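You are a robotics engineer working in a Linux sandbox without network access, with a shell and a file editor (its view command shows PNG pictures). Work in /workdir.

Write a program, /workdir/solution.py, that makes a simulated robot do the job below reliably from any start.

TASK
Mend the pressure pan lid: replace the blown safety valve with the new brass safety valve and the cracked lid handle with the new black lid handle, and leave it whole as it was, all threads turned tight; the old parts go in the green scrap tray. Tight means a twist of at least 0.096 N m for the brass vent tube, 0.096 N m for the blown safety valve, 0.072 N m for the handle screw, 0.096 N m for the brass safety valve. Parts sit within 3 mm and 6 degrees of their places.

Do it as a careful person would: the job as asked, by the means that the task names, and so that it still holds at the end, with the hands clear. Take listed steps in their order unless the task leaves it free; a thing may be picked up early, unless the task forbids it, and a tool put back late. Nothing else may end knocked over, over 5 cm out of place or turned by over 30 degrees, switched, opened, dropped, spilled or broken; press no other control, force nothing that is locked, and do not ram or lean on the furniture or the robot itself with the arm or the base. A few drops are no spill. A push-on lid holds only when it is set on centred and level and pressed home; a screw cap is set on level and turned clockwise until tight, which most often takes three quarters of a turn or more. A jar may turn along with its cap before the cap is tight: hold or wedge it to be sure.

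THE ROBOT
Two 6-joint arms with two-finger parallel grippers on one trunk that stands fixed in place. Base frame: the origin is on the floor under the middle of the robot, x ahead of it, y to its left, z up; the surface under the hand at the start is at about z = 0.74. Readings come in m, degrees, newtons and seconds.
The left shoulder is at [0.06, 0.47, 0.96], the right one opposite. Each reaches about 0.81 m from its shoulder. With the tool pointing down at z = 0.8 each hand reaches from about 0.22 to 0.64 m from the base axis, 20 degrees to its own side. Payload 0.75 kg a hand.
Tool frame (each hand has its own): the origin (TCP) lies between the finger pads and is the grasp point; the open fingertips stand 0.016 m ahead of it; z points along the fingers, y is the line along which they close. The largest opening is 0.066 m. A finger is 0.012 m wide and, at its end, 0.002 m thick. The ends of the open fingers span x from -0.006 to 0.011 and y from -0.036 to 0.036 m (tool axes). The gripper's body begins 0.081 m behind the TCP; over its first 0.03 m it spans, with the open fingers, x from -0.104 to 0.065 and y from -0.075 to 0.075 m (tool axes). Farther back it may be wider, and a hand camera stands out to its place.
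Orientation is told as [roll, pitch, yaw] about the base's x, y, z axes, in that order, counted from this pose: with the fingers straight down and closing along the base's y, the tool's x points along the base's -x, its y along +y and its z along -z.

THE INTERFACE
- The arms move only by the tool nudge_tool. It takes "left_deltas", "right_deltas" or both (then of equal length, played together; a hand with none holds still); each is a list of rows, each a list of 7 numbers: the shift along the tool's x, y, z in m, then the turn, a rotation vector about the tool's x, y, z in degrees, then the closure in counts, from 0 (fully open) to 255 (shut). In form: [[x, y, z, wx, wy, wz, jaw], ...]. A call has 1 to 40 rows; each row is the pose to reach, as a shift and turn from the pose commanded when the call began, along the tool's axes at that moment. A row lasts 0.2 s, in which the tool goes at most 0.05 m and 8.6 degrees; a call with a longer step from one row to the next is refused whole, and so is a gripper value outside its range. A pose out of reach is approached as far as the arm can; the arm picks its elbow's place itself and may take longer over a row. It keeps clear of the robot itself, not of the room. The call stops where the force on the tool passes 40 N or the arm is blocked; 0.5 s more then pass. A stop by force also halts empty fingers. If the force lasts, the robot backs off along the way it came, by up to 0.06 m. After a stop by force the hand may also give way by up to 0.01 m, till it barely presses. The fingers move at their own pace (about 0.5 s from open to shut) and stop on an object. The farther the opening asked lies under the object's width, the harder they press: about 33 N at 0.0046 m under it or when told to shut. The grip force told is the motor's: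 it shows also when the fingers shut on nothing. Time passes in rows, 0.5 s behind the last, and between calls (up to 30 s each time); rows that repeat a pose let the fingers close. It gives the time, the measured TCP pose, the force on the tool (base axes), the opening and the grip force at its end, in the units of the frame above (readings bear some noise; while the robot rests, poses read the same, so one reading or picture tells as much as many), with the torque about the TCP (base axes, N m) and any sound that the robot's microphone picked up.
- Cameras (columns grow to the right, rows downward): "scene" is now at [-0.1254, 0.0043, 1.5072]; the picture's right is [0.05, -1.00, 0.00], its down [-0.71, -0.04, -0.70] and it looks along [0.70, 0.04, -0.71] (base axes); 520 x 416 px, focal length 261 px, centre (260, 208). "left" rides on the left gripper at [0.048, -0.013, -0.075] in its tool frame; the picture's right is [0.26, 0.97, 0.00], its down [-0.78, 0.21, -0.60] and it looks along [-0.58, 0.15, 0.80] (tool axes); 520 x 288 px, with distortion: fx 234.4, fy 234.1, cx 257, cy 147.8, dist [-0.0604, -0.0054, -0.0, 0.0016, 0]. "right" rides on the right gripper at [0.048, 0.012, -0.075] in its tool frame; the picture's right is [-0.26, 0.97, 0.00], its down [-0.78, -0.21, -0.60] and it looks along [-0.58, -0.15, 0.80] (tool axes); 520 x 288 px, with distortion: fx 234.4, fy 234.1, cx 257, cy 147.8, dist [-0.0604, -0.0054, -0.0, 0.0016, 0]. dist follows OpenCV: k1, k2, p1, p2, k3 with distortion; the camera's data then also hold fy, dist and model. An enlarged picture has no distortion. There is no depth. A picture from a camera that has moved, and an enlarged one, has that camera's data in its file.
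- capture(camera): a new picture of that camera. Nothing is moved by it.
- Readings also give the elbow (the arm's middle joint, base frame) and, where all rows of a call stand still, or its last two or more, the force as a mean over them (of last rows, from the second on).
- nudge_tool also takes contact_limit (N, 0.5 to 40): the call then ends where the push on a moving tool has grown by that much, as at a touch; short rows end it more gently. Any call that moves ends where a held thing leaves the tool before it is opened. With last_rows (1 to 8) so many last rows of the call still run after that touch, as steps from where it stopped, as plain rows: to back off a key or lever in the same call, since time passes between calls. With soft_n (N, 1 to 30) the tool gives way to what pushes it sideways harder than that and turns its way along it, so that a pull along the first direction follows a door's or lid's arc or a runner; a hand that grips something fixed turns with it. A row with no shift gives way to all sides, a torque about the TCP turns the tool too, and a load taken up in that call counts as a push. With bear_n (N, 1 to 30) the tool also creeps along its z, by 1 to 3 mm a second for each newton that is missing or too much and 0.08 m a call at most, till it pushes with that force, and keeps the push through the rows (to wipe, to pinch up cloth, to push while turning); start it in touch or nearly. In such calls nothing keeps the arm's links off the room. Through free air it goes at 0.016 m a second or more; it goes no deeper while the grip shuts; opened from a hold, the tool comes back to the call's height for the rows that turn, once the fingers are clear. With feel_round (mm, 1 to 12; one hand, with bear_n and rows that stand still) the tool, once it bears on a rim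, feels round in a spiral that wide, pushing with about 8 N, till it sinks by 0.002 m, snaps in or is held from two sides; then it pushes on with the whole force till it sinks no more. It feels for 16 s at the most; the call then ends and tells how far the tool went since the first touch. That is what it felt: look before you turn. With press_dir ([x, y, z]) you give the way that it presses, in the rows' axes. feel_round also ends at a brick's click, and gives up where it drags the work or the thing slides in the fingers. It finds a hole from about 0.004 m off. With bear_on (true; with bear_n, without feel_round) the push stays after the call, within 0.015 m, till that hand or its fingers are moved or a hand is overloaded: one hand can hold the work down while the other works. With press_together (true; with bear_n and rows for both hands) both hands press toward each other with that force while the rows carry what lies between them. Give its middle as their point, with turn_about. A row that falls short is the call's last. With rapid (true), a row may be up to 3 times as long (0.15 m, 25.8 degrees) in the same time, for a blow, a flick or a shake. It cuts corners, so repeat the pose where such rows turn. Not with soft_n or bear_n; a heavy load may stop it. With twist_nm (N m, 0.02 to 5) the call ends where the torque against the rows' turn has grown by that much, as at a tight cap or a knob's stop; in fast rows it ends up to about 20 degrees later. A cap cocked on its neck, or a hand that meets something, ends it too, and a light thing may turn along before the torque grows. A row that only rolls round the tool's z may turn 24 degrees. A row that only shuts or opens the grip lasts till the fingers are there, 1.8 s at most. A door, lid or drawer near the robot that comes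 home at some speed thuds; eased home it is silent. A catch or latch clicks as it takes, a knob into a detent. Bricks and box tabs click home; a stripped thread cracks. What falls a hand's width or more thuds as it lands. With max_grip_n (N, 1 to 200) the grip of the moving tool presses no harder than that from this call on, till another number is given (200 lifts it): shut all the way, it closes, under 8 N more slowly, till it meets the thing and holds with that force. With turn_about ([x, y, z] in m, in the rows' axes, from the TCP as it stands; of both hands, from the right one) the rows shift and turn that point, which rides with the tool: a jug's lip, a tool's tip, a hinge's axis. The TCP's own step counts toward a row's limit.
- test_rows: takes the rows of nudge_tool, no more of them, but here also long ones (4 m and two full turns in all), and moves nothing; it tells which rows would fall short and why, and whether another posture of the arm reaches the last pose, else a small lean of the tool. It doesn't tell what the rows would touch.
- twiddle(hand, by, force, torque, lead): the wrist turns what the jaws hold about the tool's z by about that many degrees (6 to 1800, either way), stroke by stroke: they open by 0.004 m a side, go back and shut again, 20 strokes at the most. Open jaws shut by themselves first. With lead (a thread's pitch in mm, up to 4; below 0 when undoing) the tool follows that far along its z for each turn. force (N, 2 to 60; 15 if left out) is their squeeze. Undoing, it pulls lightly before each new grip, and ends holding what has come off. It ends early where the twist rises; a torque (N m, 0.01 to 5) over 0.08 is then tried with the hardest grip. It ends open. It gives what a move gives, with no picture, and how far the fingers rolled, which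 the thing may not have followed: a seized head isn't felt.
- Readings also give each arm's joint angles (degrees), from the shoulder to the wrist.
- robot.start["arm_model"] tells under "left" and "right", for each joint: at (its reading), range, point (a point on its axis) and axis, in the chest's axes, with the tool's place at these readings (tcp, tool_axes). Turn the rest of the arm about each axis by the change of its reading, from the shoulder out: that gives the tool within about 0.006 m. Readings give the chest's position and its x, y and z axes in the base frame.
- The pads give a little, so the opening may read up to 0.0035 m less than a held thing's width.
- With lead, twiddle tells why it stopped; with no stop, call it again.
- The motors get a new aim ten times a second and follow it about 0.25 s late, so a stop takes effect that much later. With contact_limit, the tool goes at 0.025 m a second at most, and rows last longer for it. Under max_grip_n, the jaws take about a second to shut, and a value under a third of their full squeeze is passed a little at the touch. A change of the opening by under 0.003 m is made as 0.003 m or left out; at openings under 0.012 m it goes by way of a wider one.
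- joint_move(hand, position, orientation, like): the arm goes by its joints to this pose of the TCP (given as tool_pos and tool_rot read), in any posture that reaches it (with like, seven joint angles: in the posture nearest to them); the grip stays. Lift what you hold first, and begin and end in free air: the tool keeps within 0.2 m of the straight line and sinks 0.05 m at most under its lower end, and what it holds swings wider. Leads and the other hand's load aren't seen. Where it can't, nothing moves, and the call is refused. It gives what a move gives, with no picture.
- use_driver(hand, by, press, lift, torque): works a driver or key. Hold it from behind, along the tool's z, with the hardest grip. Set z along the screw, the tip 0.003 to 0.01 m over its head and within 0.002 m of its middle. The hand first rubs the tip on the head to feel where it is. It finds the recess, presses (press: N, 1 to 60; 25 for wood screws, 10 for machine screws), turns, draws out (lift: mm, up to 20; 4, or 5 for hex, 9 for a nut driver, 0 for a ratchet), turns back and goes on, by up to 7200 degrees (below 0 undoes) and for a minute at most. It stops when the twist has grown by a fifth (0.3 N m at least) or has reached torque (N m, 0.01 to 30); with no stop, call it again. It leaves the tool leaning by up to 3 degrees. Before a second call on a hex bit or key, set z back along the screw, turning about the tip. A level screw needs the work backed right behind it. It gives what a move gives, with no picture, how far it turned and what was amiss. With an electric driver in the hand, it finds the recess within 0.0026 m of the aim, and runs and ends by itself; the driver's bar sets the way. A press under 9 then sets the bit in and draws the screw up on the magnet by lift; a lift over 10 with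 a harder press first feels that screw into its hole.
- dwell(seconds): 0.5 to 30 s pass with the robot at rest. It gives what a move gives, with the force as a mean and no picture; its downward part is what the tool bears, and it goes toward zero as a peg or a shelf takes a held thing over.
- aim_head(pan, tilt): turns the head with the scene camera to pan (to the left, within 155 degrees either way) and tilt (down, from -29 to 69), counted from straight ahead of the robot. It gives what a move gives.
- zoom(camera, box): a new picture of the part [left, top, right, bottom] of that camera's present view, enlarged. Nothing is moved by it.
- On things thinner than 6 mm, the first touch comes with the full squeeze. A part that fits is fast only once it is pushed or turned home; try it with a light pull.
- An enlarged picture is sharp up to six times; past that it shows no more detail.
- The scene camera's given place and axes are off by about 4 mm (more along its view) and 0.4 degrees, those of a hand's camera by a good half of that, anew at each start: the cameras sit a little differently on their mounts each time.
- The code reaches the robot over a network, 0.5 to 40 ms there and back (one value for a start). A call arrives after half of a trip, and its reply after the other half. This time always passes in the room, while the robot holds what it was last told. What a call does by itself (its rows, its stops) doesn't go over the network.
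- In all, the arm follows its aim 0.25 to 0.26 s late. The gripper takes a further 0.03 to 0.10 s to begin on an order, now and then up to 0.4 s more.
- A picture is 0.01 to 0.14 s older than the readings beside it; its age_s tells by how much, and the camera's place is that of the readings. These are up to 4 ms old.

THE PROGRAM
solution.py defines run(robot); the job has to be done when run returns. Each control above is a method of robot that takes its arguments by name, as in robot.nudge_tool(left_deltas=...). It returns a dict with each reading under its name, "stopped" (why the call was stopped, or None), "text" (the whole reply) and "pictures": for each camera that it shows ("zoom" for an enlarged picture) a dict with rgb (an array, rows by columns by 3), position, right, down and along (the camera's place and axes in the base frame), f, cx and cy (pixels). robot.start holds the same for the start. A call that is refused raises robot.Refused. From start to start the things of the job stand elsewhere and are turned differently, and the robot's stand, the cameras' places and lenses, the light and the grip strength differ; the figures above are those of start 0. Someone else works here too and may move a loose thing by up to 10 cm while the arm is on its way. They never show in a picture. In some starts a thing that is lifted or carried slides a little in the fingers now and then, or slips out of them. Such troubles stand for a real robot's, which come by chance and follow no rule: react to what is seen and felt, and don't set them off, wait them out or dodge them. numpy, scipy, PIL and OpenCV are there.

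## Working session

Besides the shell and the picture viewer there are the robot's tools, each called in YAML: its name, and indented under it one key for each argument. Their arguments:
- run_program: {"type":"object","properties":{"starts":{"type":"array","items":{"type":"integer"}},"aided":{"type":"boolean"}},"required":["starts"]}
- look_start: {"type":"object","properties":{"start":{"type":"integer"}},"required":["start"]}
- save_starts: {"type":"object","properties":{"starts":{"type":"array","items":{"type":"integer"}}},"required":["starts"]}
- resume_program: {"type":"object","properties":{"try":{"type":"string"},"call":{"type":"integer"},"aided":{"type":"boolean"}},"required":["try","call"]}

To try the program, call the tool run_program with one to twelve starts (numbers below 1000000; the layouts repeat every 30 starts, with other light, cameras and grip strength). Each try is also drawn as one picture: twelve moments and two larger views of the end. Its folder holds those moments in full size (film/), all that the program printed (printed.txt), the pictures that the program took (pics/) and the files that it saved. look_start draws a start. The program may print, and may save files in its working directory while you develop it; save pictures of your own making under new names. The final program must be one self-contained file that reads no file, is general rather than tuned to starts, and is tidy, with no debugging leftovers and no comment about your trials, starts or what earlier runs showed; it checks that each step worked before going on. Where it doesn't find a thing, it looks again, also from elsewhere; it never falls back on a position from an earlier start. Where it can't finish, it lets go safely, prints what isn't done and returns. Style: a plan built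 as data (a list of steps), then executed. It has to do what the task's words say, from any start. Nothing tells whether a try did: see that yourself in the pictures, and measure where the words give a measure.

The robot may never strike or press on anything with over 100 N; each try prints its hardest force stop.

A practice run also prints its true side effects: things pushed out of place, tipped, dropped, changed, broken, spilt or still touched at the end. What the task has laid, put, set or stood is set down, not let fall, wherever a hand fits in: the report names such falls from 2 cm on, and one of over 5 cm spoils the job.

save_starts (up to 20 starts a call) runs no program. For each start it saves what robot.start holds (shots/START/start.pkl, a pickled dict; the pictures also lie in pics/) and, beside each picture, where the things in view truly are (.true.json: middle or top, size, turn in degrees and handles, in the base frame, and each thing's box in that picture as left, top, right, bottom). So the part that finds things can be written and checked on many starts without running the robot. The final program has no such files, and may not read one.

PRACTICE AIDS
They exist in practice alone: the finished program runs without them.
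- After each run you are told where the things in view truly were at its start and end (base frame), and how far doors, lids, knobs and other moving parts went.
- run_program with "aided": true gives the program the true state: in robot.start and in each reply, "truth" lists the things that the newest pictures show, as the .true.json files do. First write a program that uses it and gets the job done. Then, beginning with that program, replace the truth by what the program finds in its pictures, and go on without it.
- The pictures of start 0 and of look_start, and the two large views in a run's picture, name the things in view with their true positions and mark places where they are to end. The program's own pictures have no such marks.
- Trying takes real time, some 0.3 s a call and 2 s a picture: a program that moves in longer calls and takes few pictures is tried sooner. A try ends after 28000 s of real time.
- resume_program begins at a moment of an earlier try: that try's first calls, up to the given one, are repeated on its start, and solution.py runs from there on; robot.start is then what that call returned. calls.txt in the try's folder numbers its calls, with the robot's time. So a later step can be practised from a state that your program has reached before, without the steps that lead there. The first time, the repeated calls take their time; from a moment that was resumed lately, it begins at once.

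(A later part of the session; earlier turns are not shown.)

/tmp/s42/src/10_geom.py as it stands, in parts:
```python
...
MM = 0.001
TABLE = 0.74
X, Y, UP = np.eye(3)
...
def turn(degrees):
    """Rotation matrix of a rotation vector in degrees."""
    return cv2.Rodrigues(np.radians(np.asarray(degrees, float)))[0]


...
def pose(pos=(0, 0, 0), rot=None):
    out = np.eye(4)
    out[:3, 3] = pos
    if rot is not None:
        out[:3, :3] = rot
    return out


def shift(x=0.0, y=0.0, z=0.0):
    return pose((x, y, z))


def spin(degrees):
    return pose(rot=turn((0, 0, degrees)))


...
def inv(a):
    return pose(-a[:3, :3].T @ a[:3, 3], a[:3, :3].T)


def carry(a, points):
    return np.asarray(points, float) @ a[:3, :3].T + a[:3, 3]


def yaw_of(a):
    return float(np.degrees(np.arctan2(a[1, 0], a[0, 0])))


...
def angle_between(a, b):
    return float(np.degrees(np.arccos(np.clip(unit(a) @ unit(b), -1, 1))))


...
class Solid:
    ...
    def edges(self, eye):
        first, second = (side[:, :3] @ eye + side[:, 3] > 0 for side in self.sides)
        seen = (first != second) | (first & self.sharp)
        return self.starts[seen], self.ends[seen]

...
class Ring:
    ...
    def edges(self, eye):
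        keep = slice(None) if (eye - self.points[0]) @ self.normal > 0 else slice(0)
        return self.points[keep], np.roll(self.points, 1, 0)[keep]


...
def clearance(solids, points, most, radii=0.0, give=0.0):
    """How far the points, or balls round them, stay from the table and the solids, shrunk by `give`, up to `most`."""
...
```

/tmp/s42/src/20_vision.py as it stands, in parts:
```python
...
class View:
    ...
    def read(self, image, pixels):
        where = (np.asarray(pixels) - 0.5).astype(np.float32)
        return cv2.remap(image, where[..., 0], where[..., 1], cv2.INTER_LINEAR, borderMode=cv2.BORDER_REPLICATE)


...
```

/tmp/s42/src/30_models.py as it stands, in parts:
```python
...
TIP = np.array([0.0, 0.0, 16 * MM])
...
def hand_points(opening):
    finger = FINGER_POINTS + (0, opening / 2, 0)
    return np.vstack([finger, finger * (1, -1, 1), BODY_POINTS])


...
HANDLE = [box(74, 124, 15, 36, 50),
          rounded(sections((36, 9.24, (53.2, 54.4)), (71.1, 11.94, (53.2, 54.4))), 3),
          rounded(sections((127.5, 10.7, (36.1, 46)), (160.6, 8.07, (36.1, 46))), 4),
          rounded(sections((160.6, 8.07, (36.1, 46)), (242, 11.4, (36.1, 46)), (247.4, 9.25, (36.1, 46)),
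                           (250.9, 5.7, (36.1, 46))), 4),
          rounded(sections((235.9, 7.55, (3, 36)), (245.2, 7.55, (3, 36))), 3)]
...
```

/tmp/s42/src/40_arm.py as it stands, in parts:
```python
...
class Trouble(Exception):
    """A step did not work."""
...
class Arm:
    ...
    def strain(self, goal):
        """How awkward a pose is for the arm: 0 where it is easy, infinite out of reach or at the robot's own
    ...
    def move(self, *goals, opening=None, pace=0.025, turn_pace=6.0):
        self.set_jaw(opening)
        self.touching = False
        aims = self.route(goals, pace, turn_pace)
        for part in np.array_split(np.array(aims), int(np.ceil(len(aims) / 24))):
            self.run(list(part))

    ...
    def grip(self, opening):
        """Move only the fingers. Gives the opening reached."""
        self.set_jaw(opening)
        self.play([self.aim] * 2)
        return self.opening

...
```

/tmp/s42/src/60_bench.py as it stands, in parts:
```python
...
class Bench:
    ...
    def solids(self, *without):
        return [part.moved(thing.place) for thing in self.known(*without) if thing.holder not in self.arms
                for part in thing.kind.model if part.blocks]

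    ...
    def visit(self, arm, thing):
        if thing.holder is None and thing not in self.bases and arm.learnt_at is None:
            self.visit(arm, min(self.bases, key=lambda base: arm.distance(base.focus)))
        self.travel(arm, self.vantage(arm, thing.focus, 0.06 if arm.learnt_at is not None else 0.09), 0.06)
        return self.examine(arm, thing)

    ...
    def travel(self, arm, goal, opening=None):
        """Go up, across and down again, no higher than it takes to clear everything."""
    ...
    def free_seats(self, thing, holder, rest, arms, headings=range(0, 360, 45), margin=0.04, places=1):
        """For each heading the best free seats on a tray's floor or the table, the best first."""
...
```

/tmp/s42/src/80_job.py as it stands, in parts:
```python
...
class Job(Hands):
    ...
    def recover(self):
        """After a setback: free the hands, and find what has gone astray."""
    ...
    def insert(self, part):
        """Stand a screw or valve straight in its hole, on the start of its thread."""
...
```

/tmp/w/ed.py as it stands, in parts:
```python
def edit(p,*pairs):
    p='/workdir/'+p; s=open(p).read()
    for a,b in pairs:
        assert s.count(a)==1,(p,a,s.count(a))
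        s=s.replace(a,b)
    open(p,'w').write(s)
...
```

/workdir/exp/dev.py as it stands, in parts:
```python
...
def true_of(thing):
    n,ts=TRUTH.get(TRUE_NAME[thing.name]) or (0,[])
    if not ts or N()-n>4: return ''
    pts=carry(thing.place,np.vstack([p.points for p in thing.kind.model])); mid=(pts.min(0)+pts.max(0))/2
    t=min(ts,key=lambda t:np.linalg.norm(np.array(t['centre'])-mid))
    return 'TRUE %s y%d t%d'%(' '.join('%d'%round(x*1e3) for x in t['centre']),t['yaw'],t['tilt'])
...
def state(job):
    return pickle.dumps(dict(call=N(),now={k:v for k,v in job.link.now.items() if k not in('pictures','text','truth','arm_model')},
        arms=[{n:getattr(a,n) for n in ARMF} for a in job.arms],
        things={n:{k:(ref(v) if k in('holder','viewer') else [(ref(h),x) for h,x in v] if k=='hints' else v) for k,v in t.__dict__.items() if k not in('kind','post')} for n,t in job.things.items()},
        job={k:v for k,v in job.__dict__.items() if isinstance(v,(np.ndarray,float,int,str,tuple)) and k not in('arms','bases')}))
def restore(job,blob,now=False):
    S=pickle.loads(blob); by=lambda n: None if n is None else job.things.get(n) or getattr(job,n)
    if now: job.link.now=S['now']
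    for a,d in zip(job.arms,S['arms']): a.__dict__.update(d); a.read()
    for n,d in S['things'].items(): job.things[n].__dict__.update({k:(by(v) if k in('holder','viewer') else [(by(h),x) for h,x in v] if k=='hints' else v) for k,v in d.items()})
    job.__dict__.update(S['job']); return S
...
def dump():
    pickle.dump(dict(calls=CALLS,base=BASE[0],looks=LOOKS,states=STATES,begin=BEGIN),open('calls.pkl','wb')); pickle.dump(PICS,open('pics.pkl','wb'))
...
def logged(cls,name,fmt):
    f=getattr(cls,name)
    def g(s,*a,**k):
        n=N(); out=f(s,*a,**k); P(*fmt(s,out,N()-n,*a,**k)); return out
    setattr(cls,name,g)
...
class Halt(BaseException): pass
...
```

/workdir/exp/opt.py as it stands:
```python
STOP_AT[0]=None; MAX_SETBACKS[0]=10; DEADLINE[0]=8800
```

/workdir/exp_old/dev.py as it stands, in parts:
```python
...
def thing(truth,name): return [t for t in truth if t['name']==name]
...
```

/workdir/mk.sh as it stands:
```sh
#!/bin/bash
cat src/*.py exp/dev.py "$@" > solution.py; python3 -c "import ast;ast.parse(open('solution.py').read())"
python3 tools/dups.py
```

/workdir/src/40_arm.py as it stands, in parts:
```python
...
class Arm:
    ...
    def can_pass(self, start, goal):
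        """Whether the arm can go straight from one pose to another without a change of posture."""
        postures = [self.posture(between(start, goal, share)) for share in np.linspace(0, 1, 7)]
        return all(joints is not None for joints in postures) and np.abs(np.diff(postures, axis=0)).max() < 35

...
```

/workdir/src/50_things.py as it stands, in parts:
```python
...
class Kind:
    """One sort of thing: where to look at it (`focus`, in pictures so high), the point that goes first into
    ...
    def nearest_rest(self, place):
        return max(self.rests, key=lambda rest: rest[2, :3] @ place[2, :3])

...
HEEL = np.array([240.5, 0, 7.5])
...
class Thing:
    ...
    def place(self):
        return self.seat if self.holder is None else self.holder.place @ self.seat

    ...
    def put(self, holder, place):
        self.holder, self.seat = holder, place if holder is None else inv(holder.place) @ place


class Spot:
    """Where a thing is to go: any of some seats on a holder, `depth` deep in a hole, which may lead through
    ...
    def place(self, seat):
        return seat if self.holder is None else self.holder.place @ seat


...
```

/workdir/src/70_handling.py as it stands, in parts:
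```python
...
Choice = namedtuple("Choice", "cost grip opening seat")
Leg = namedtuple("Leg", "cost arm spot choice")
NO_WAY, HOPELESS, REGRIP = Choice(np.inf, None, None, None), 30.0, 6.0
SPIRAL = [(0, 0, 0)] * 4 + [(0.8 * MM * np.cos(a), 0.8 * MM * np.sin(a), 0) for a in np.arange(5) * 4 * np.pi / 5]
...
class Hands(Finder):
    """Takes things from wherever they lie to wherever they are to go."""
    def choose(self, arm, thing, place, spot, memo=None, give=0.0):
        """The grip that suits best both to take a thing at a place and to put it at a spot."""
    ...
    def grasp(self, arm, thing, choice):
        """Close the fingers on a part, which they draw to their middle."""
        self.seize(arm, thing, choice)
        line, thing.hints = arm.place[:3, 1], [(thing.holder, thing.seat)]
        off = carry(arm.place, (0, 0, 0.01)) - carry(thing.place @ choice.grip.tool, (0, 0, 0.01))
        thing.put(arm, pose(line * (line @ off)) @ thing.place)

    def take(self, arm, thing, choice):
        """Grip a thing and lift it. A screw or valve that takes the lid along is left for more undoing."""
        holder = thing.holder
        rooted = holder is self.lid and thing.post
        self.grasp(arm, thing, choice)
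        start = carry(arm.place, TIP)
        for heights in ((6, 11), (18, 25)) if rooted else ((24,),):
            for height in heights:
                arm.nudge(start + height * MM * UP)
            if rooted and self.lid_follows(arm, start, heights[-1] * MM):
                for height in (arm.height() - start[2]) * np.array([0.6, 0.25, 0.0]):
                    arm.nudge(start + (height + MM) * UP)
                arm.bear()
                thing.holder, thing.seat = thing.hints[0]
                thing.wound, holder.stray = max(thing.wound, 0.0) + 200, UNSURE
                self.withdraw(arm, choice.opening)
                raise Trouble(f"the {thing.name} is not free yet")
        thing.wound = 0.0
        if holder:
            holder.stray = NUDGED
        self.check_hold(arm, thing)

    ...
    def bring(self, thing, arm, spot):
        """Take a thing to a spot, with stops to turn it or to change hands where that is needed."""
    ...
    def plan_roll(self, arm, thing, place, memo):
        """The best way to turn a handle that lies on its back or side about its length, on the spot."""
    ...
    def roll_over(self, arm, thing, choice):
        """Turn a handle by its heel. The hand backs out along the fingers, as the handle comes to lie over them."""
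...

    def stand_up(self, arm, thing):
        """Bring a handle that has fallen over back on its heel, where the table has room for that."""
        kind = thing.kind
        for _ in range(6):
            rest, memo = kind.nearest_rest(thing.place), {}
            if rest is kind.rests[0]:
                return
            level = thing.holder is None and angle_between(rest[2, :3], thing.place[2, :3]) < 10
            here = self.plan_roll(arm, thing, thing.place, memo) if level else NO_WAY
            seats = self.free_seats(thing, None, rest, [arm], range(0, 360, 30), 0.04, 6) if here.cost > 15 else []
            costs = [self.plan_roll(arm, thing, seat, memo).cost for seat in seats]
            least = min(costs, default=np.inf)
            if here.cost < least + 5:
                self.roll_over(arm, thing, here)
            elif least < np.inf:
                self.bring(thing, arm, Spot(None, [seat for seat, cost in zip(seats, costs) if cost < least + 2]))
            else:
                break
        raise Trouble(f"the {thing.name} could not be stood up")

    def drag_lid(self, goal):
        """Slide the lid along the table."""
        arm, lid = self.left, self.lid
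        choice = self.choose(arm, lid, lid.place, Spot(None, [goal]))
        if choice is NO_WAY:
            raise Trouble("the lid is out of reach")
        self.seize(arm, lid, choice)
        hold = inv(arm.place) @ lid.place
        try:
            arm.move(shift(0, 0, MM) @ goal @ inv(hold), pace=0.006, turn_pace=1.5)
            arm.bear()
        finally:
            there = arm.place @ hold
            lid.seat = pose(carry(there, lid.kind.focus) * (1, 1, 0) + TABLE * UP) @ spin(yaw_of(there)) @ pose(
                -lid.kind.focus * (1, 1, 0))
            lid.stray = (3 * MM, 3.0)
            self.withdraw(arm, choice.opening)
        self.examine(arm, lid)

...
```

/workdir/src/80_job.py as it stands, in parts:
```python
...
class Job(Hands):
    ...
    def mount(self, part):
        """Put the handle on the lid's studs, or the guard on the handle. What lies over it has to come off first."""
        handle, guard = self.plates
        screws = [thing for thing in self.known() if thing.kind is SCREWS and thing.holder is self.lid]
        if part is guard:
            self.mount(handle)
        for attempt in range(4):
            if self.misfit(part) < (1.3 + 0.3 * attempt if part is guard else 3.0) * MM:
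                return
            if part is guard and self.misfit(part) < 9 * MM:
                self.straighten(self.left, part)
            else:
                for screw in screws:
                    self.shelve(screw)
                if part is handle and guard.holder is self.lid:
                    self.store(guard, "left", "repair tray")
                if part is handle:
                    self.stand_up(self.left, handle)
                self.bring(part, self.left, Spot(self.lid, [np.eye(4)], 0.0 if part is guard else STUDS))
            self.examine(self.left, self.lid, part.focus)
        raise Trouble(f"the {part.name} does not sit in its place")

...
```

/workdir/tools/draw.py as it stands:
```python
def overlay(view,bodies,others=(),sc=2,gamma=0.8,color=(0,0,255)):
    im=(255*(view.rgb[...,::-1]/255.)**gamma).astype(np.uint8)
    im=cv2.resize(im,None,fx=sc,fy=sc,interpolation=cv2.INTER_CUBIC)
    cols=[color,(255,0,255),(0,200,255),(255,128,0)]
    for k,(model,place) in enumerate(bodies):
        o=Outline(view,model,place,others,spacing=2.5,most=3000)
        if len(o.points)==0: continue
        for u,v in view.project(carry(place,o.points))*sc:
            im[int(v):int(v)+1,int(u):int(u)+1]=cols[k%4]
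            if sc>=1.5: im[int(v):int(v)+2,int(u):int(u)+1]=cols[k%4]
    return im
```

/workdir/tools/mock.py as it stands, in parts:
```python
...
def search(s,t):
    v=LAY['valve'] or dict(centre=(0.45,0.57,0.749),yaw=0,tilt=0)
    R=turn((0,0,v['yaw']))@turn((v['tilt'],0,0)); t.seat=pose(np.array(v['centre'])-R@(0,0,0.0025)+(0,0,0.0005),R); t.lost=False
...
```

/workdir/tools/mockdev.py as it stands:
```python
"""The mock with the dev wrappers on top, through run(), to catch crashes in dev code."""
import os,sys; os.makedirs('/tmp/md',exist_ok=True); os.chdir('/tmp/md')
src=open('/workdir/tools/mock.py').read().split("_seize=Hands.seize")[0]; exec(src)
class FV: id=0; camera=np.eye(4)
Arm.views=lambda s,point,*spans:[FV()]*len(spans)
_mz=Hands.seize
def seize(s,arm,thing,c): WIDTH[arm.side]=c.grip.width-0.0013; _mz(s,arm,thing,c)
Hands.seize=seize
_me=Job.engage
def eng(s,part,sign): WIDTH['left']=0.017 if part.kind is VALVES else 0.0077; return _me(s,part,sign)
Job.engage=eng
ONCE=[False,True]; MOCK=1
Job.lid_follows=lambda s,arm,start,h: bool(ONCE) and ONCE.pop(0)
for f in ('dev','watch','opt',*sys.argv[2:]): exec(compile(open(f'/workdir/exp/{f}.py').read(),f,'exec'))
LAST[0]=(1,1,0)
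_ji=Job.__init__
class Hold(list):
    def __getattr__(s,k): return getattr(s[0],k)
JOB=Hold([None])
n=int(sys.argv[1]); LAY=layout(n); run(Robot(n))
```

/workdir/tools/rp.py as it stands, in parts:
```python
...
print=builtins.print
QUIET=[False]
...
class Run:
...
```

```bash
cd /workdir; cat > /tmp/w/su4.py <<'EOF'
import sys; sys.path.insert(0,'tools')
from rp import *
QUIET[0]=True
for name in sys.argv[1:]:
    R=Run(name); J=R.job; k=max(k for k in R.D['states'] if isinstance(k,int) and k<=14)
    restore(J,R.D['states'][k],True)
    h=J.things['new handle']; K=h.kind; arm=J.left
    print(name,k,'edges',(J.edges[:,2]*1e3).round(),'lid',J.lid.place[:2,3]*1e3,'tray',J.tray.place[:2,3]*1e3,'scrap',J.scrap.place[:2,3]*1e3,flush=True)
    for k in (1,2):
        rest=K.rests[k]; memo={}; t=time.time()
        seats=J.free_seats(h,None,rest,[arm],range(0,360,30),0.04,6)
        costs=[J.plan_roll(arm,h,s,memo) for s in seats]
        print('  rest',k,len(seats),'%.1fs'%(time.time()-t),['%d,%d y%d c%.0f'%(*(carry(s,K.middle)[:2]*1e3),yaw_of(s),c.cost) for s,c in sorted(zip(seats,costs),key=lambda x:x[1].cost)[:5] if c.grip],sum(c.cost<np.inf for c in costs),flush=True)
EOF
ls -d runs/041_*; (timeout 150 python3 /tmp/w/su4.py 041_start92 041_start95 041_start96 > /tmp/w/a.txt 2>&1 &) ; timeout 150 python3 /tmp/w/su4.py 041_start98 041_start99 041_start105; sleep 5; cat /tmp/w/a.txt
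```

```text
runs/041_start101
runs/041_start102
runs/041_start103
runs/041_start104
runs/041_start105
runs/041_start106
runs/041_start91
runs/041_start92
runs/041_start95
runs/041_start96
runs/041_start98
runs/041_start99
041_start98 6 edges [-643. -315.  235. -709.] lid [400.2 217.9] tray [452.3 507.5] scrap [ 465.9 -134.4]
  rest 1 24 18.7s ['385,360 y-179 c14'] 1
  rest 2 25 17.5s ['475,360 y0 c12'] 1
041_start99 14 edges [-691. -326.  297. -671.] lid [413.4 185.8] tray [500.6 452.8] scrap [ 485.7 -151.5]
  rest 1 39 18.9s ['535,600 y-179 c11', '460,600 y-179 c11', '565,255 y150 c11', '475,615 y0 c13'] 4
  rest 2 38 21.7s ['475,615 y0 c12', '535,615 y179 c13', '460,615 y179 c13'] 3
041_start105 14 edges [-695. -339.  289. -686.] lid [493.4 214.2] tray [495.6 501.1] scrap [ 512.8 -132.1]
  rest 1 38 17.9s ['355,165 y-59 c13', '490,345 y-179 c13', '355,150 y-89 c16'] 3
  rest 2 35 20.6s ['355,75 y89 c12', '400,60 y119 c12', '490,345 y0 c16'] 3
041_start92 14 edges [-649. -433.  247. -617.] lid [414.8 137.4] tray [453.3 413.9] scrap [ 443.5 -231.1]
  rest 1 41 20.6s ['490,555 y-179 c11', '475,270 y-179 c12', '400,270 y-179 c13', '505,555 y0 c14'] 4
  rest 2 39 17.8s [] 0
041_start95 14 edges [-643. -340.  232. -717.] lid [408.9 204.7] tray [453.8 498.4] scrap [ 436.2 -148.1]
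  rest 1 37 21.3s ['520,300 y150 c11', '400,345 y-179 c11', '490,645 y-179 c11', '415,645 y0 c12', '490,645 y0 c19'] 5
  rest 2 46 23.6s ['385,645 y0 c11', '460,345 y0 c12', '490,660 y179 c13', '370,645 y179 c13', '385,345 y0 c14'] 7
041_start96 14 edges [-628. -480.  232. -564.] lid [413.6 124.5] tray [435.  372.7] scrap [ 424.  -284.1]
  rest 1 38 18.7s [] 0
  rest 2 35 16.6s [] 0
```

```bash
cd /workdir; for r in $(ls runs | cut -d_ -f1 | sort -u | tail -22); do n=$(ls -d runs/${r}_* | wc -l); f=$(ls -d runs/${r}_* | head -1); l=$(grep 'STEP 4 ' $f/log.txt 2>/dev/null | head -1 | awk '{print $1,$NF}'); echo $r n=$n $l; done; grep -n "handle" runs/042_start23/printed.txt runs/042_start108/printed.txt | head -20; grep -n "TAKE\|PUT\|>>>\|SEARCH\|FOUND" runs/030_start16/log.txt | grep -i "new handle" | head | cut -c1-170
```

```text
021 n=1
022 n=1
023 n=2
024 n=6 #264 1197
025 n=1
026 n=1
027 n=1
028 n=12 #409 1289
029 n=12 #413 1262
030 n=12 #406 1809
031 n=1
032 n=1
033 n=1
034 n=1
035 n=12 #527 2661
036 n=12
037 n=12
038 n=12 #330 1429
039 n=12 #307 1105
040 n=12 #324 1748
041 n=12 #378 1692
042 n=12
runs/042_start23/printed.txt:7:Not done: stand the inner screw in the rack; undo the rest of the outer screw; stand the outer screw in the rack; lay the guard in the repair tray; lay the cracked handle in the scrap tray; undo the blown valve; put the blown valve in the scrap tray; stand the new valve in its hole; screw the new valve in; tighten the new valve; put the new handle on; put the guard on; stand the inner screw in its hole; stand the outer screw in its hole; start the outer screw on its thread; screw the inner screw in; tighten the inner screw; screw the outer screw in; tighten the outer screw; slide the lid back
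runs/042_start108/printed.txt:8:Setback in 'put the new handle on': the new handle is not where it was
runs/042_start108/printed.txt:9:Setback in 'put the new handle on': no hand finds a way to take the new handle there
runs/042_start108/printed.txt:10:Setback in 'put the new handle on': no hand finds a way to take the new handle there
runs/042_start108/printed.txt:11:Setback in 'put the new handle on': the new handle is nowhere to be seen
runs/042_start108/printed.txt:12:Setback in 'put the new handle on': the new handle is not where it was
runs/042_start108/printed.txt:13:Setback in 'put the new handle on': the new handle is not where it was
runs/042_start108/printed.txt:14:Not done: put the new handle on; put the guard on; stand the inner screw in its hole; stand the outer screw in its hole; start the outer screw on its thread; screw the inner screw in; tighten the inner screw; screw the outer screw in; tighten the outer screw; slide the lid back
698:#857  TAKE left new handle cost 0.1 lean 2 open 44 tip [115.    0.   38.5] q [ -8.  19. 120.  -4.  41.  -7.]
712:#877  PUT left new handle lid [0. 0. 0.] 0 cost 0.8 lean 2 open 45 q [ 51.  43.  77.  -2.  60. -71.]
```

```bash
cd /workdir; cat > /tmp/w/e1.py <<'EOF'
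exec(open('/tmp/w/ed.py').read())
s=open('src/70_handling.py').read()
a=s.index("    def stand_up(self"); b=s.index("    def drag_lid(")
s=s[:a]+'''    def room_to_roll(self, thing, rest, memo):
        """An arm, and a spot on the table where it can roll a handle over."""
        for arm in self.arms:
            seats = self.free_seats(thing, None, rest, [arm], range(0, 360, 30), 0.04, 8)
            costs = [self.plan_roll(arm, thing, seat, memo).cost for seat in seats]
            if min(costs) < AWKWARD - 2:
                return arm, Spot(None, [seat for seat, cost in zip(seats, costs) if cost < min(costs) + 2])
        raise Trouble(f"there is no room to stand the {thing.name} up")

    def stand_up(self, thing):
        """Bring a handle that has fallen over back on its heel."""
        for _ in range(7):
            rest, memo = thing.kind.nearest_rest(thing.place), {}
            if rest is thing.kind.rests[0]:
                return
            level = thing.holder is None and angle_between(rest[2, :3], thing.place[2, :3]) < 10
            rolls = {arm: self.plan_roll(arm, thing, thing.place, memo) if level else NO_WAY for arm in self.arms}
            arm = min(rolls, key=lambda arm: rolls[arm].cost)
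            if rolls[arm].cost < AWKWARD:
                self.roll_over(arm, thing, rolls[arm])
            else:
                self.bring(thing, *self.room_to_roll(thing, rest, memo))
        raise Trouble(f"the {thing.name} could not be stood up")

'''+s[b:]
open('src/70_handling.py','w').write(s)
edit('src/70_handling.py',
 ("NO_WAY, HOPELESS, REGRIP = Choice(np.inf, None, None, None), 30.0, 6.0","NO_WAY, HOPELESS, AWKWARD, REGRIP = Choice(np.inf, None, None, None), 30.0, 21.0, 6.0"),
 ('''        self.grasp(arm, thing, choice)
        goal = choice.seat @ inv(thing.seat)
''','''        if thing.viewer is not arm:
            self.visit(arm, thing)
        self.grasp(arm, thing, choice)
        goal = choice.seat @ inv(thing.seat)
'''))
edit('src/80_job.py',("self.stand_up(self.left, handle)","self.stand_up(handle)"))
EOF
python3 /tmp/w/e1.py; python3 tools/lint.py
cat > exp/tip.py <<'EOF'

# ---- fault injection: tip the new handle over, then stand it up
DEADLINE[0]=1e9 if 'MOCK' in globals() else 1350
logged(Hands,'room_to_roll',lambda s,o,n,thing,rest,memo:('  ROOM',o[0].side,[(carry(x,thing.kind.middle)[:2]*1e3).round().tolist()+[round(yaw_of(x))] for x in o[1].seats]))
_ro=Hands.roll_over
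def _roll(s,arm,thing,c):
    P(' ROLL',arm.side,'cost %.1f'%c.cost,'from',thing.place[2,:3]*10,'to',c.seat[2,:3]*10,true_of(thing)); _ro(s,arm,thing,c); P(' ROLLED',thing.place[2,:3]*10,true_of(thing))
Hands.roll_over=_roll
def extra(job):
    rng=np.random.default_rng(int(abs(np.sum(job.link.robot.start['left_tool_pos']))*1e5))
    h=job.things['new handle']; arm=job.left; K=h.kind
    tipped=Kind(HANDLE,(0,0,0),(),downs=[(-0.2,0,-1)],slants=[a*X for a in (-47,47,-142,142)]).slants
    def attempt(text,f):
        for k in range(4):
            try:
                STATES['%s%d'%(text,N())]=state(job); P('STEP',text,'real',round(_time.time()-T0))
                if k: job.recover()
                return f()
            except Trouble as e: print('Setback',text,e); STATES['t%d'%N()]=state(job); dump()
        raise Halt()
    def tip():
        if K.nearest_rest(h.place) is not K.rests[0]: return
        slant=tipped[rng.integers(2)]
        seats=job.free_seats(h,None,slant,[arm],range(0,360,45),0.07,6)
        seats=[seats[i] for i in rng.permutation(len(seats))[:10]]
        def settled(place):
            side=np.sign(place[2,1]); more=place@pose(np.array([0.1,-side*0.015,0.036]))@pose(rot=turn(side*20*X))@pose(-np.array([0.1,-side*0.015,0.036]))
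            return Kind.settled(K,more if abs(place[2,1])>0.5 else place)
        K.settled=settled
        try: job.bring(h,arm,Spot(None,seats))
        finally: del K.settled
    def flip():
        for slant in tipped[2:]:
            seat=spin(yaw_of(h.place)-yaw_of(slant))@slant
            seat=pose(carry(h.place-seat,HEEL*MM)*(1,1,0)+(TABLE+4*MM)*UP)@seat
            if angle_between(seat[2,:3],h.place[2,:3])<70:
                c=job.choose(arm,h,h.place,Spot(None,[seat]))
                if c.grip and arm.can_pass(h.place@c.grip.tool,seat@c.grip.tool): return job.roll_over(arm,h,c)
    attempt('survey',job.survey)
    for cycle in range(1 if 'MOCK' in globals() else 9):
        attempt('see',lambda: job.visit(arm,h))
        if K.nearest_rest(h.place) is K.rests[0]:
            attempt('tip',tip)
            if rng.random()<0.35: attempt('flip',flip)
        print('lies',(h.place[2,:3]*10).round(),true_of(h),round(_time.time()-T0))
        attempt('stand',lambda: job.stand_up(h))
        print('STOOD',true_of(h),round(_time.time()-T0))
    raise Halt()
EOF
(timeout 170 python3 tools/mockdev.py 5 tip 2>&1 | tail -8; grep 'BUG\|>>>\|ROLL\|ROOM\|TAKE\|PUT\|Error' /tmp/md/log.txt | cut -c1-200)
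```

```text
undefined set()
2606 lines; longest 120
Setback tip no hand finds a way to take the new handle there
Setback tip a place is out of the left arm's reach
Setback tip a place is out of the left arm's reach
Setback tip a place is out of the left arm's reach
halted; real 40
#6 >>> Setback tip no hand finds a way to take the new handle there
#6 >>> Setback tip a place is out of the left arm's reach
#6 >>> Setback tip a place is out of the left arm's reach
#6 >>> Setback tip a place is out of the left arm's reach
#6 >>> halted; real 40
```

```bash
cd /workdir; cat > /tmp/w/e1.py <<'EOF'
s=open('exp/tip.py').read()
a=s.index("    def tip():"); b=s.index("    def flip():")
s=s[:a]+'''    def tip():
        if K.nearest_rest(h.place) is not K.rests[0]: return
        seats=job.free_seats(h,None,K.rests[0],[arm],range(0,360,45),0.07,6)
        for i in rng.permutation(len(seats)):
            c=job.choose(arm,h,h.place,Spot(None,[seats[i]])); side=rng.choice([-1,1])
            if c.cost>8: continue
            def rolled(hold):
                T=c.seat@hold@pose(TIP)@pose(rot=turn(side*54*X))@pose(-TIP)
                pts=np.vstack([hand_points(0.06),carry(inv(hold),K.points)])
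                while clearance(job.solids(h),carry(T,pts),0.008)<0.008: T[2,3]+=0.002
                return T
            T=rolled(c.grip.tool)
            if arm.strain(T)<8 and (T@inv(c.grip.tool))[2,3]-c.seat[2,3]<0.06:
                job.take(arm,h,c); job.travel(arm,rolled(inv(h.seat))); P('TIPPING from',(carry(h.place,K.points)[:,2].min()-TABLE)*1e3)
                arm.grip(0.066); h.put(None,K.settled(h.place)); h.hints=[(None,h.place)]; h.lost=True
                arm.move(arm.place@shift(0,0,-0.06),pace=0.008)
                if 'MOCK' in globals(): h.lost=False
                else: job.search(h)
                return
'''+s[b:]
open('exp/tip.py','w').write(s)
EOF
python3 /tmp/w/e1.py; (timeout 170 python3 tools/mockdev.py 5 tip 2>&1 | tail -8; grep 'BUG\|>>>\|ROLL\|ROOM\|TAKE\|PUT\|Error\|TIPP' /tmp/md/log.txt | cut -c1-200)
```

```text
lies [ 0. 10. -0.]  12
STOOD  28
halted; real 28
#5  TAKE left new handle cost 1.4 lean 15 open 44 tip [141.5   0.   34.9] q [-13.  36.  91.  -4.  68. -13.]
#17 TIPPING from 16.176311649430453
#19 >>> lies [ 0. 10. -0.]  12
#61   ROOM left [[370.0, 660.0, 180], [385.0, 660.0, 0], [505.0, 660.0, 180], [445.0, 660.0, 0]]
#63  TAKE left new handle cost 0.0 lean 0 open 30 tip [109.   -5.5  44. ] q [-28.  29. 110.  -0.  41. -43.]
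#71  PUT left new handle None [648.9 631.  754.8] 180 cost 0.1 lean 0 open 30 q [-23.  48.  72.   0.  61. -23.]
#80  ROLL left cost 11.5 from [ 0. 10. -0.] to [2.  3.4 9.2] 
#80  TAKE left new handle cost 11.5 lean 30 open 29 tip [240.5  -3.8   7.3] q [-38.  39.  96.  25.  66.  37.]
#96  ROLLED [ 2.2 -0.   9.8] 
#96 >>> STOOD  28
#96 >>> halted; real 28
```

```bash
cd /workdir; ./mk.sh exp/watch.py exp/opt.py exp/tip.py
```

```text
dups [] overridden by dev ['find', 'find_any', 'fit', 'run', 'sameness']
dup methods []
```

run_program:
  starts: [23,108,91,201,202,205,209,212]
  aided: true

```text
start 23: the program ran to its end; ended at 658 s after 268 calls; force stops 0; side effects: none; picture: runs/043_start23/film.png
truly, at the start (base frame, m): pressure pan lid middle [0.526, 0.167, 0.76], turned -117.0 degrees; black lid handle middle [0.545, 0.515, 0.773], turned 0.0 degrees; steel hand guard middle [0.485, 0.088, 0.801], turned -117.0 degrees; small whistle weight middle [0.531, 0.178, 0.802], turned -117.0 degrees; brass safety valve middle [0.574, 0.578, 0.749], turned 67.0 degrees; handle screw middle [0.492, 0.101, 0.785], turned -117.0 degrees; handle screw middle [0.481, 0.079, 0.785], turned -117.0 degrees; blown safety valve middle [0.51, 0.137, 0.779], turned -117.0 degrees; cracked lid handle middle [0.466, 0.049, 0.769], turned -117.0 degrees; scrap tray top [0.577, -0.201, 0.744], turned -100.0 degrees; cross screwdriver middle [0.545, 0.388, 0.759], turned 0.0 degrees; repair tray middle [0.545, 0.45, 0.76], turned -90.0 degrees; green scrap tray middle [0.577, -0.201, 0.755], turned -100.0 degrees
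truly, at the end (base frame, m): pressure pan lid middle [0.526, 0.167, 0.76], turned -117.0 degrees; black lid handle middle [0.515, 0.623, 0.755], turned 18.0 degrees; steel hand guard middle [0.485, 0.088, 0.801], turned -117.0 degrees; small whistle weight middle [0.531, 0.178, 0.802], turned -117.0 degrees; brass safety valve middle [0.574, 0.578, 0.749], turned 67.0 degrees; cracked lid handle middle [0.466, 0.049, 0.769], turned -117.0 degrees; scrap tray top [0.577, -0.201, 0.744], turned -100.0 degrees; repair tray middle [0.545, 0.45, 0.76], turned -90.0 degrees; cross screwdriver middle [0.545, 0.388, 0.759], turned 0.0 degrees
lies [ -0.   0. -10.] TRUE 375 161 766 y104 t178 317
STOOD TRUE 372 156 748 y105 t13 438
lies [  0. -10.   0.] TRUE 515 623 755 y18 t90 583
Setback stand no hand finds a way to take the new handle there
Setback stand no hand finds a way to take the new handle there
halted; real 1356

start 108: the program ran to its end; ended at 412 s after 246 calls; force stops 0; side effects: new handle is still touched; picture: runs/043_start108/film.png
truly, at the start (base frame, m): pressure pan lid middle [0.398, 0.109, 0.76], turned -106.0 degrees; black lid handle middle [0.449, 0.469, 0.773], turned 5.0 degrees; steel hand guard middle [0.374, 0.024, 0.801], turned -106.0 degrees; small whistle weight middle [0.401, 0.12, 0.802], turned -106.0 degrees; brass safety valve middle [0.403, 0.527, 0.749], turned -3.0 degrees; handle screw middle [0.378, 0.037, 0.785], turned -106.0 degrees; handle screw middle [0.371, 0.014, 0.785], turned -106.0 degrees; cracked lid handle middle [0.361, -0.018, 0.769], turned -106.0 degrees; scrap tray top [0.424, -0.234, 0.744], turned -93.0 degrees; cross screwdriver middle [0.46, 0.343, 0.759], turned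 5.0 degrees; green scrap tray middle [0.424, -0.234, 0.755], turned -93.0 degrees; repair tray middle [0.454, 0.405, 0.76], turned -85.0 degrees
truly, at the end (base frame, m): pressure pan lid middle [0.387, 0.069, 0.76], turned -101.0 degrees; black lid handle middle [0.542, 0.182, 0.768], turned 133.0 degrees; steel hand guard middle [0.371, -0.018, 0.801], turned -101.0 degrees; small whistle weight middle [0.39, 0.08, 0.802], turned -101.0 degrees; cracked lid handle middle [0.362, -0.061, 0.769], turned -101.0 degrees; scrap tray top [0.424, -0.246, 0.744], turned -91.0 degrees; cross screwdriver middle [0.449, 0.196, 0.759], turned -18.0 degrees; repair tray middle [0.477, 0.288, 0.76], turned -102.0 degrees; pan lid leaflet middle [0.767, 0.088, 0.873], turned -99.0 degrees; green scrap tray middle [0.424, -0.246, 0.755], turned -91.0 degrees
Setback see the new handle is not where it was
lies [-0. 10. -0.] TRUE 386 563 755 y169 t90 383
STOOD TRUE 417 542 751 y177 t18 557
lies [  1. -10.  -2.] TRUE 448 577 755 y-162 t90 669
Setback stand the left hand does not get to its place
CRASH     return self._answer()
           ~~~~~~~~~~~~^^
Refused: row 1 steps farther than a row can; nothing moved

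start 91: the program ran to its end; ended at 769 s after 448 calls; force stops 0; side effects: none; picture: runs/043_start91/film.png
truly, at the start (base frame, m): pressure pan lid middle [0.484, 0.082, 0.76], turned -119.0 degrees; black lid handle middle [0.471, 0.443, 0.773], turned 7.0 degrees; steel hand guard middle [0.441, 0.005, 0.801], turned -119.0 degrees; small whistle weight middle [0.489, 0.092, 0.802], turned -119.0 degrees; brass safety valve middle [0.53, 0.556, 0.749], turned 106.0 degrees; handle screw middle [0.436, -0.004, 0.785], turned -119.0 degrees; cracked lid handle middle [0.419, -0.034, 0.769], turned -119.0 degrees; scrap tray top [0.469, -0.243, 0.744], turned -87.0 degrees; cross screwdriver middle [0.486, 0.317, 0.759], turned 7.0 degrees; green scrap tray middle [0.469, -0.243, 0.755], turned -87.0 degrees; repair tray middle [0.479, 0.379, 0.76], turned -83.0 degrees
truly, at the end (base frame, m): pressure pan lid middle [0.512, 0.086, 0.76], turned -128.0 degrees; black lid handle middle [0.551, 0.227, 0.787], turned 85.0 degrees; steel hand guard middle [0.458, 0.016, 0.801], turned -128.0 degrees; brass vent tube middle [0.519, 0.095, 0.787], turned -128.0 degrees; small whistle weight middle [0.519, 0.095, 0.802], turned -128.0 degrees; brass safety valve middle [0.525, 0.549, 0.749], turned 177.0 degrees; blown safety valve middle [0.491, 0.058, 0.779], turned -128.0 degrees; cracked lid handle middle [0.432, -0.019, 0.769], turned -128.0 degrees; scrap tray top [0.469, -0.243, 0.744], turned -87.0 degrees; cross screwdriver middle [0.486, 0.316, 0.759], turned 6.0 degrees; repair tray middle [0.479, 0.378, 0.76], turned -84.0 degrees; pan lid leaflet middle [0.825, 0.055, 0.873], turned -89.0 degrees
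lies [ 0. 10.  0.] TRUE 444 516 755 y166 t90 246
Setback stand the new handle is not where it was
STOOD TRUE 469 541 748 y-6 t13 565
lies [ -0.   1. -10.] TRUE 439 527 766 y173 t178 821
Setback stand the left hand does not get to its place
STOOD TRUE 551 227 787 y85 t171 1302
Setback see the new handle is not where it was
halted; real 1357

start 201: the program ran to its end; ended at 665 s after 270 calls; force stops 0; side effects: new handle on the floor; picture: runs/043_start201/film.png
truly, at the start (base frame, m): pressure pan lid middle [0.447, 0.169, 0.76], turned -78.0 degrees; black lid handle middle [0.491, 0.524, 0.773], turned -1.0 degrees; steel hand guard middle [0.466, 0.083, 0.801], turned -78.0 degrees; small whistle weight middle [0.445, 0.181, 0.802], turned -78.0 degrees; brass safety valve middle [0.502, 0.316, 0.749], turned -122.0 degrees; handle screw middle [0.463, 0.097, 0.785], turned -78.0 degrees; blown safety valve middle [0.455, 0.136, 0.779], turned -78.0 degrees; cracked lid handle middle [0.476, 0.04, 0.769], turned -78.0 degrees; scrap tray top [0.491, -0.195, 0.744], turned -98.0 degrees; cross screwdriver middle [0.489, 0.397, 0.759], turned -1.0 degrees; repair tray middle [0.49, 0.459, 0.76], turned -91.0 degrees; green scrap tray middle [0.491, -0.195, 0.755], turned -98.0 degrees
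truly, at the end (base frame, m): pressure pan lid middle [0.447, 0.169, 0.76], turned -78.0 degrees; steel hand guard middle [0.466, 0.083, 0.801], turned -78.0 degrees; small whistle weight middle [0.445, 0.181, 0.802], turned -78.0 degrees; cracked lid handle middle [0.476, 0.04, 0.769], turned -78.0 degrees; scrap tray top [0.491, -0.195, 0.744], turned -98.0 degrees; repair tray middle [0.489, 0.459, 0.76], turned -91.0 degrees; cross screwdriver middle [0.488, 0.397, 0.759], turned -1.0 degrees
lies [  0. -10.   0.] TRUE 536 604 755 y12 t90 239
Setback stand the new handle is not where it was
Setback stand the new handle is not where it was
halted; real 1358

start 202: the program ran to its end; ended at 492 s after 233 calls; force stops 0; side effects: none; picture: runs/043_start202/film.png
truly, at the start (base frame, m): pressure pan lid middle [0.417, 0.199, 0.76], turned -62.0 degrees; black lid handle middle [0.494, 0.581, 0.773], turned 1.0 degrees; steel hand guard middle [0.459, 0.121, 0.801], turned -62.0 degrees; brass vent tube middle [0.411, 0.209, 0.787], turned -62.0 degrees; small whistle weight middle [0.411, 0.209, 0.802], turned -62.0 degrees; handle screw middle [0.452, 0.133, 0.785], turned -62.0 degrees; handle screw middle [0.463, 0.112, 0.785], turned -62.0 degrees; blown safety valve middle [0.433, 0.168, 0.779], turned -62.0 degrees; cracked lid handle middle [0.479, 0.082, 0.769], turned -62.0 degrees; scrap tray top [0.483, -0.151, 0.744], turned -103.0 degrees; green scrap tray middle [0.483, -0.151, 0.755], turned -103.0 degrees; cross screwdriver middle [0.495, 0.454, 0.759], turned 0.0 degrees; repair tray middle [0.494, 0.516, 0.76], turned -90.0 degrees
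truly, at the end (base frame, m): pressure pan lid middle [0.417, 0.199, 0.76], turned -62.0 degrees; black lid handle middle [0.402, 0.057, 0.755], turned 129.0 degrees; steel hand guard middle [0.459, 0.121, 0.801], turned -62.0 degrees; small whistle weight middle [0.411, 0.209, 0.802], turned -62.0 degrees; handle screw middle [0.452, 0.133, 0.785], turned -62.0 degrees; handle screw middle [0.463, 0.112, 0.785], turned -62.0 degrees; cracked lid handle middle [0.479, 0.082, 0.769], turned -62.0 degrees; scrap tray top [0.483, -0.151, 0.744], turned -103.0 degrees; green scrap tray middle [0.483, -0.151, 0.755], turned -103.0 degrees; pan lid leaflet middle [0.803, 0.178, 0.873], turned -88.0 degrees; cross screwdriver middle [0.495, 0.454, 0.759], turned 0.0 degrees
lies [  0. -10.   1.] TRUE 512 300 755 y-32 t90 413
STOOD TRUE 466 330 748 y-1 t13 593
lies [1. 7. 7.] TRUE 402 57 755 y129 t41 794
STOOD TRUE 402 57 755 y129 t41 794
lies [2. 6. 7.] TRUE 402 57 755 y129 t41 827
STOOD TRUE 402 57 755 y129 t41 827
lies [1. 6. 7.] TRUE 402 57 755 y129 t41 885
STOOD TRUE 402 57 755 y129 t41 885
lies [1. 6. 7.] TRUE 402 57 755 y129 t41 944
STOOD TRUE 402 57 755 y129 t41 944
lies [1. 6. 7.] TRUE 402 57 755 y129 t41 998
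STOOD TRUE 402 57 755 y129 t41 998
lies [1. 6. 7.] TRUE 402 57 755 y129 t41 1046
STOOD TRUE 402 57 755 y129 t41 1046
lies [1. 6. 7.] TRUE 402 57 755 y129 t41 1092
STOOD TRUE 402 57 755 y129 t41 1092
lies [1. 6. 7.] TRUE 402 57 755 y129 t41 1140
STOOD TRUE 402 57 755 y129 t41 1140
halted; real 1140

start 205: the program ran to its end; ended at 686 s after 295 calls; force stops 0; side effects: none; picture: runs/043_start205/film.png
truly, at the start (base frame, m): pressure pan lid middle [0.437, 0.231, 0.76], turned -70.0 degrees; black lid handle middle [0.484, 0.586, 0.773], turned -1.0 degrees; steel hand guard middle [0.468, 0.148, 0.801], turned -70.0 degrees; brass vent tube middle [0.433, 0.242, 0.787], turned -70.0 degrees; small whistle weight middle [0.433, 0.242, 0.802], turned -70.0 degrees; brass safety valve middle [0.361, 0.5, 0.753], turned 10.0 degrees; handle screw middle [0.463, 0.161, 0.785], turned -70.0 degrees; handle screw middle [0.472, 0.139, 0.785], turned -70.0 degrees; blown safety valve middle [0.449, 0.199, 0.779], turned -70.0 degrees; cracked lid handle middle [0.483, 0.107, 0.769], turned -70.0 degrees; scrap tray top [0.531, -0.131, 0.744], turned -85.0 degrees; cross screwdriver middle [0.481, 0.459, 0.759], turned -1.0 degrees; green scrap tray middle [0.531, -0.131, 0.755], turned -85.0 degrees; repair tray middle [0.483, 0.521, 0.76], turned -91.0 degrees
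truly, at the end (base frame, m): pressure pan lid middle [0.437, 0.231, 0.76], turned -70.0 degrees; black lid handle middle [0.52, 0.664, 0.758], turned -17.0 degrees; steel hand guard middle [0.468, 0.148, 0.801], turned -70.0 degrees; small whistle weight middle [0.433, 0.242, 0.802], turned -70.0 degrees; cracked lid handle middle [0.483, 0.107, 0.769], turned -70.0 degrees; scrap tray top [0.531, -0.131, 0.744], turned -85.0 degrees; repair tray middle [0.482, 0.521, 0.76], turned -91.0 degrees; cross screwdriver middle [0.481, 0.459, 0.759], turned -1.0 degrees
lies [ -1.  -0. -10.] TRUE 543 369 766 y167 t178 351
STOOD TRUE 538 358 748 y170 t13 466
lies [ -0.   0. -10.] TRUE 521 663 756 y-19 t55 684
Setback stand the new handle is not where it was
halted; real 1350

start 209: the program ran to its end; ended at 329 s after 213 calls; force stops 0; side effects: none; picture: runs/043_start209/film.png
truly, at the start (base frame, m): pressure pan lid middle [0.439, 0.102, 0.76], turned -72.0 degrees; black lid handle middle [0.443, 0.483, 0.773], turned 6.0 degrees; steel hand guard middle [0.466, 0.018, 0.801], turned -72.0 degrees; brass vent tube middle [0.436, 0.113, 0.787], turned -72.0 degrees; small whistle weight middle [0.436, 0.113, 0.802], turned -72.0 degrees; brass safety valve middle [0.279, 0.201, 0.749], turned 17.0 degrees; handle screw middle [0.462, 0.031, 0.785], turned -72.0 degrees; handle screw middle [0.469, 0.008, 0.785], turned -72.0 degrees; blown safety valve middle [0.45, 0.069, 0.779], turned -72.0 degrees; cracked lid handle middle [0.48, -0.024, 0.769], turned -72.0 degrees; scrap tray top [0.474, -0.245, 0.744], turned -85.0 degrees; green scrap tray middle [0.474, -0.245, 0.755], turned -85.0 degrees; cross screwdriver middle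 [0.456, 0.357, 0.759], turned 6.0 degrees; repair tray middle [0.45, 0.418, 0.76], turned -84.0 degrees; pan lid leaflet middle [0.78, 0.058, 0.873], turned -80.0 degrees
truly, at the end (base frame, m): pressure pan lid middle [0.439, 0.102, 0.76], turned -72.0 degrees; black lid handle middle [0.504, -0.385, 0.748], turned -180.0 degrees; steel hand guard middle [0.466, 0.018, 0.801], turned -72.0 degrees; small whistle weight middle [0.436, 0.113, 0.802], turned -72.0 degrees; brass safety valve middle [0.279, 0.201, 0.749], turned 17.0 degrees; cracked lid handle middle [0.48, -0.024, 0.769], turned -72.0 degrees; scrap tray top [0.474, -0.245, 0.744], turned -85.0 degrees; repair tray middle [0.45, 0.418, 0.76], turned -84.0 degrees; cross screwdriver middle [0.456, 0.357, 0.759], turned 6.0 degrees
lies [ 0. 10. -0.] TRUE 483 259 759 y159 t81 285
STOOD TRUE 504 -385 748 y-180 t13 631
Setback see a place is out of the left arm's reach
Setback see a place is out of the left arm's reach
Setback see a place is out of the left arm's reach
Setback see a place is out of the left arm's reach
halted; real 637

start 212: the program ran to its end; ended at 718 s after 361 calls; force stops 0; side effects: none; picture: runs/043_start212/film.png
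truly, at the start (base frame, m): pressure pan lid middle [0.449, 0.103, 0.76], turned -117.0 degrees; black lid handle middle [0.456, 0.473, 0.773], turned -3.0 degrees; steel hand guard middle [0.408, 0.025, 0.801], turned -117.0 degrees; small whistle weight middle [0.454, 0.114, 0.802], turned -117.0 degrees; brass safety valve middle [0.266, 0.32, 0.749], turned 134.0 degrees; handle screw middle [0.415, 0.037, 0.785], turned -117.0 degrees; handle screw middle [0.404, 0.016, 0.785], turned -117.0 degrees; cracked lid handle middle [0.388, -0.014, 0.769], turned -117.0 degrees; scrap tray top [0.442, -0.237, 0.744], turned -82.0 degrees; cross screwdriver middle [0.45, 0.346, 0.759], turned -3.0 degrees; green scrap tray middle [0.442, -0.237, 0.755], turned -82.0 degrees; repair tray middle [0.453, 0.408, 0.76], turned -93.0 degrees
truly, at the end (base frame, m): pressure pan lid middle [0.449, 0.103, 0.76], turned -117.0 degrees; black lid handle middle [0.508, 0.588, 0.766], turned -8.0 degrees; steel hand guard middle [0.408, 0.025, 0.801], turned -117.0 degrees; small whistle weight middle [0.454, 0.114, 0.802], turned -117.0 degrees; brass safety valve middle [0.266, 0.32, 0.749], turned 134.0 degrees; cracked lid handle middle [0.388, -0.014, 0.769], turned -117.0 degrees; scrap tray top [0.442, -0.237, 0.744], turned -82.0 degrees; repair tray middle [0.453, 0.408, 0.76], turned -93.0 degrees; cross screwdriver middle [0.45, 0.346, 0.759], turned -3.0 degrees
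lies [ 1. -0. 10.] TRUE 499 546 753 y162 t25 326
STOOD TRUE 499 546 753 y162 t25 326
Setback tip the new handle is not where it was
lies [ 0. 10. -0.] TRUE 511 547 755 y167 t90 535
STOOD TRUE 306 115 748 y87 t13 715
lies [ -0.  -0. -10.] TRUE 508 588 766 y-8 t178 1336
halted; real 1353
```

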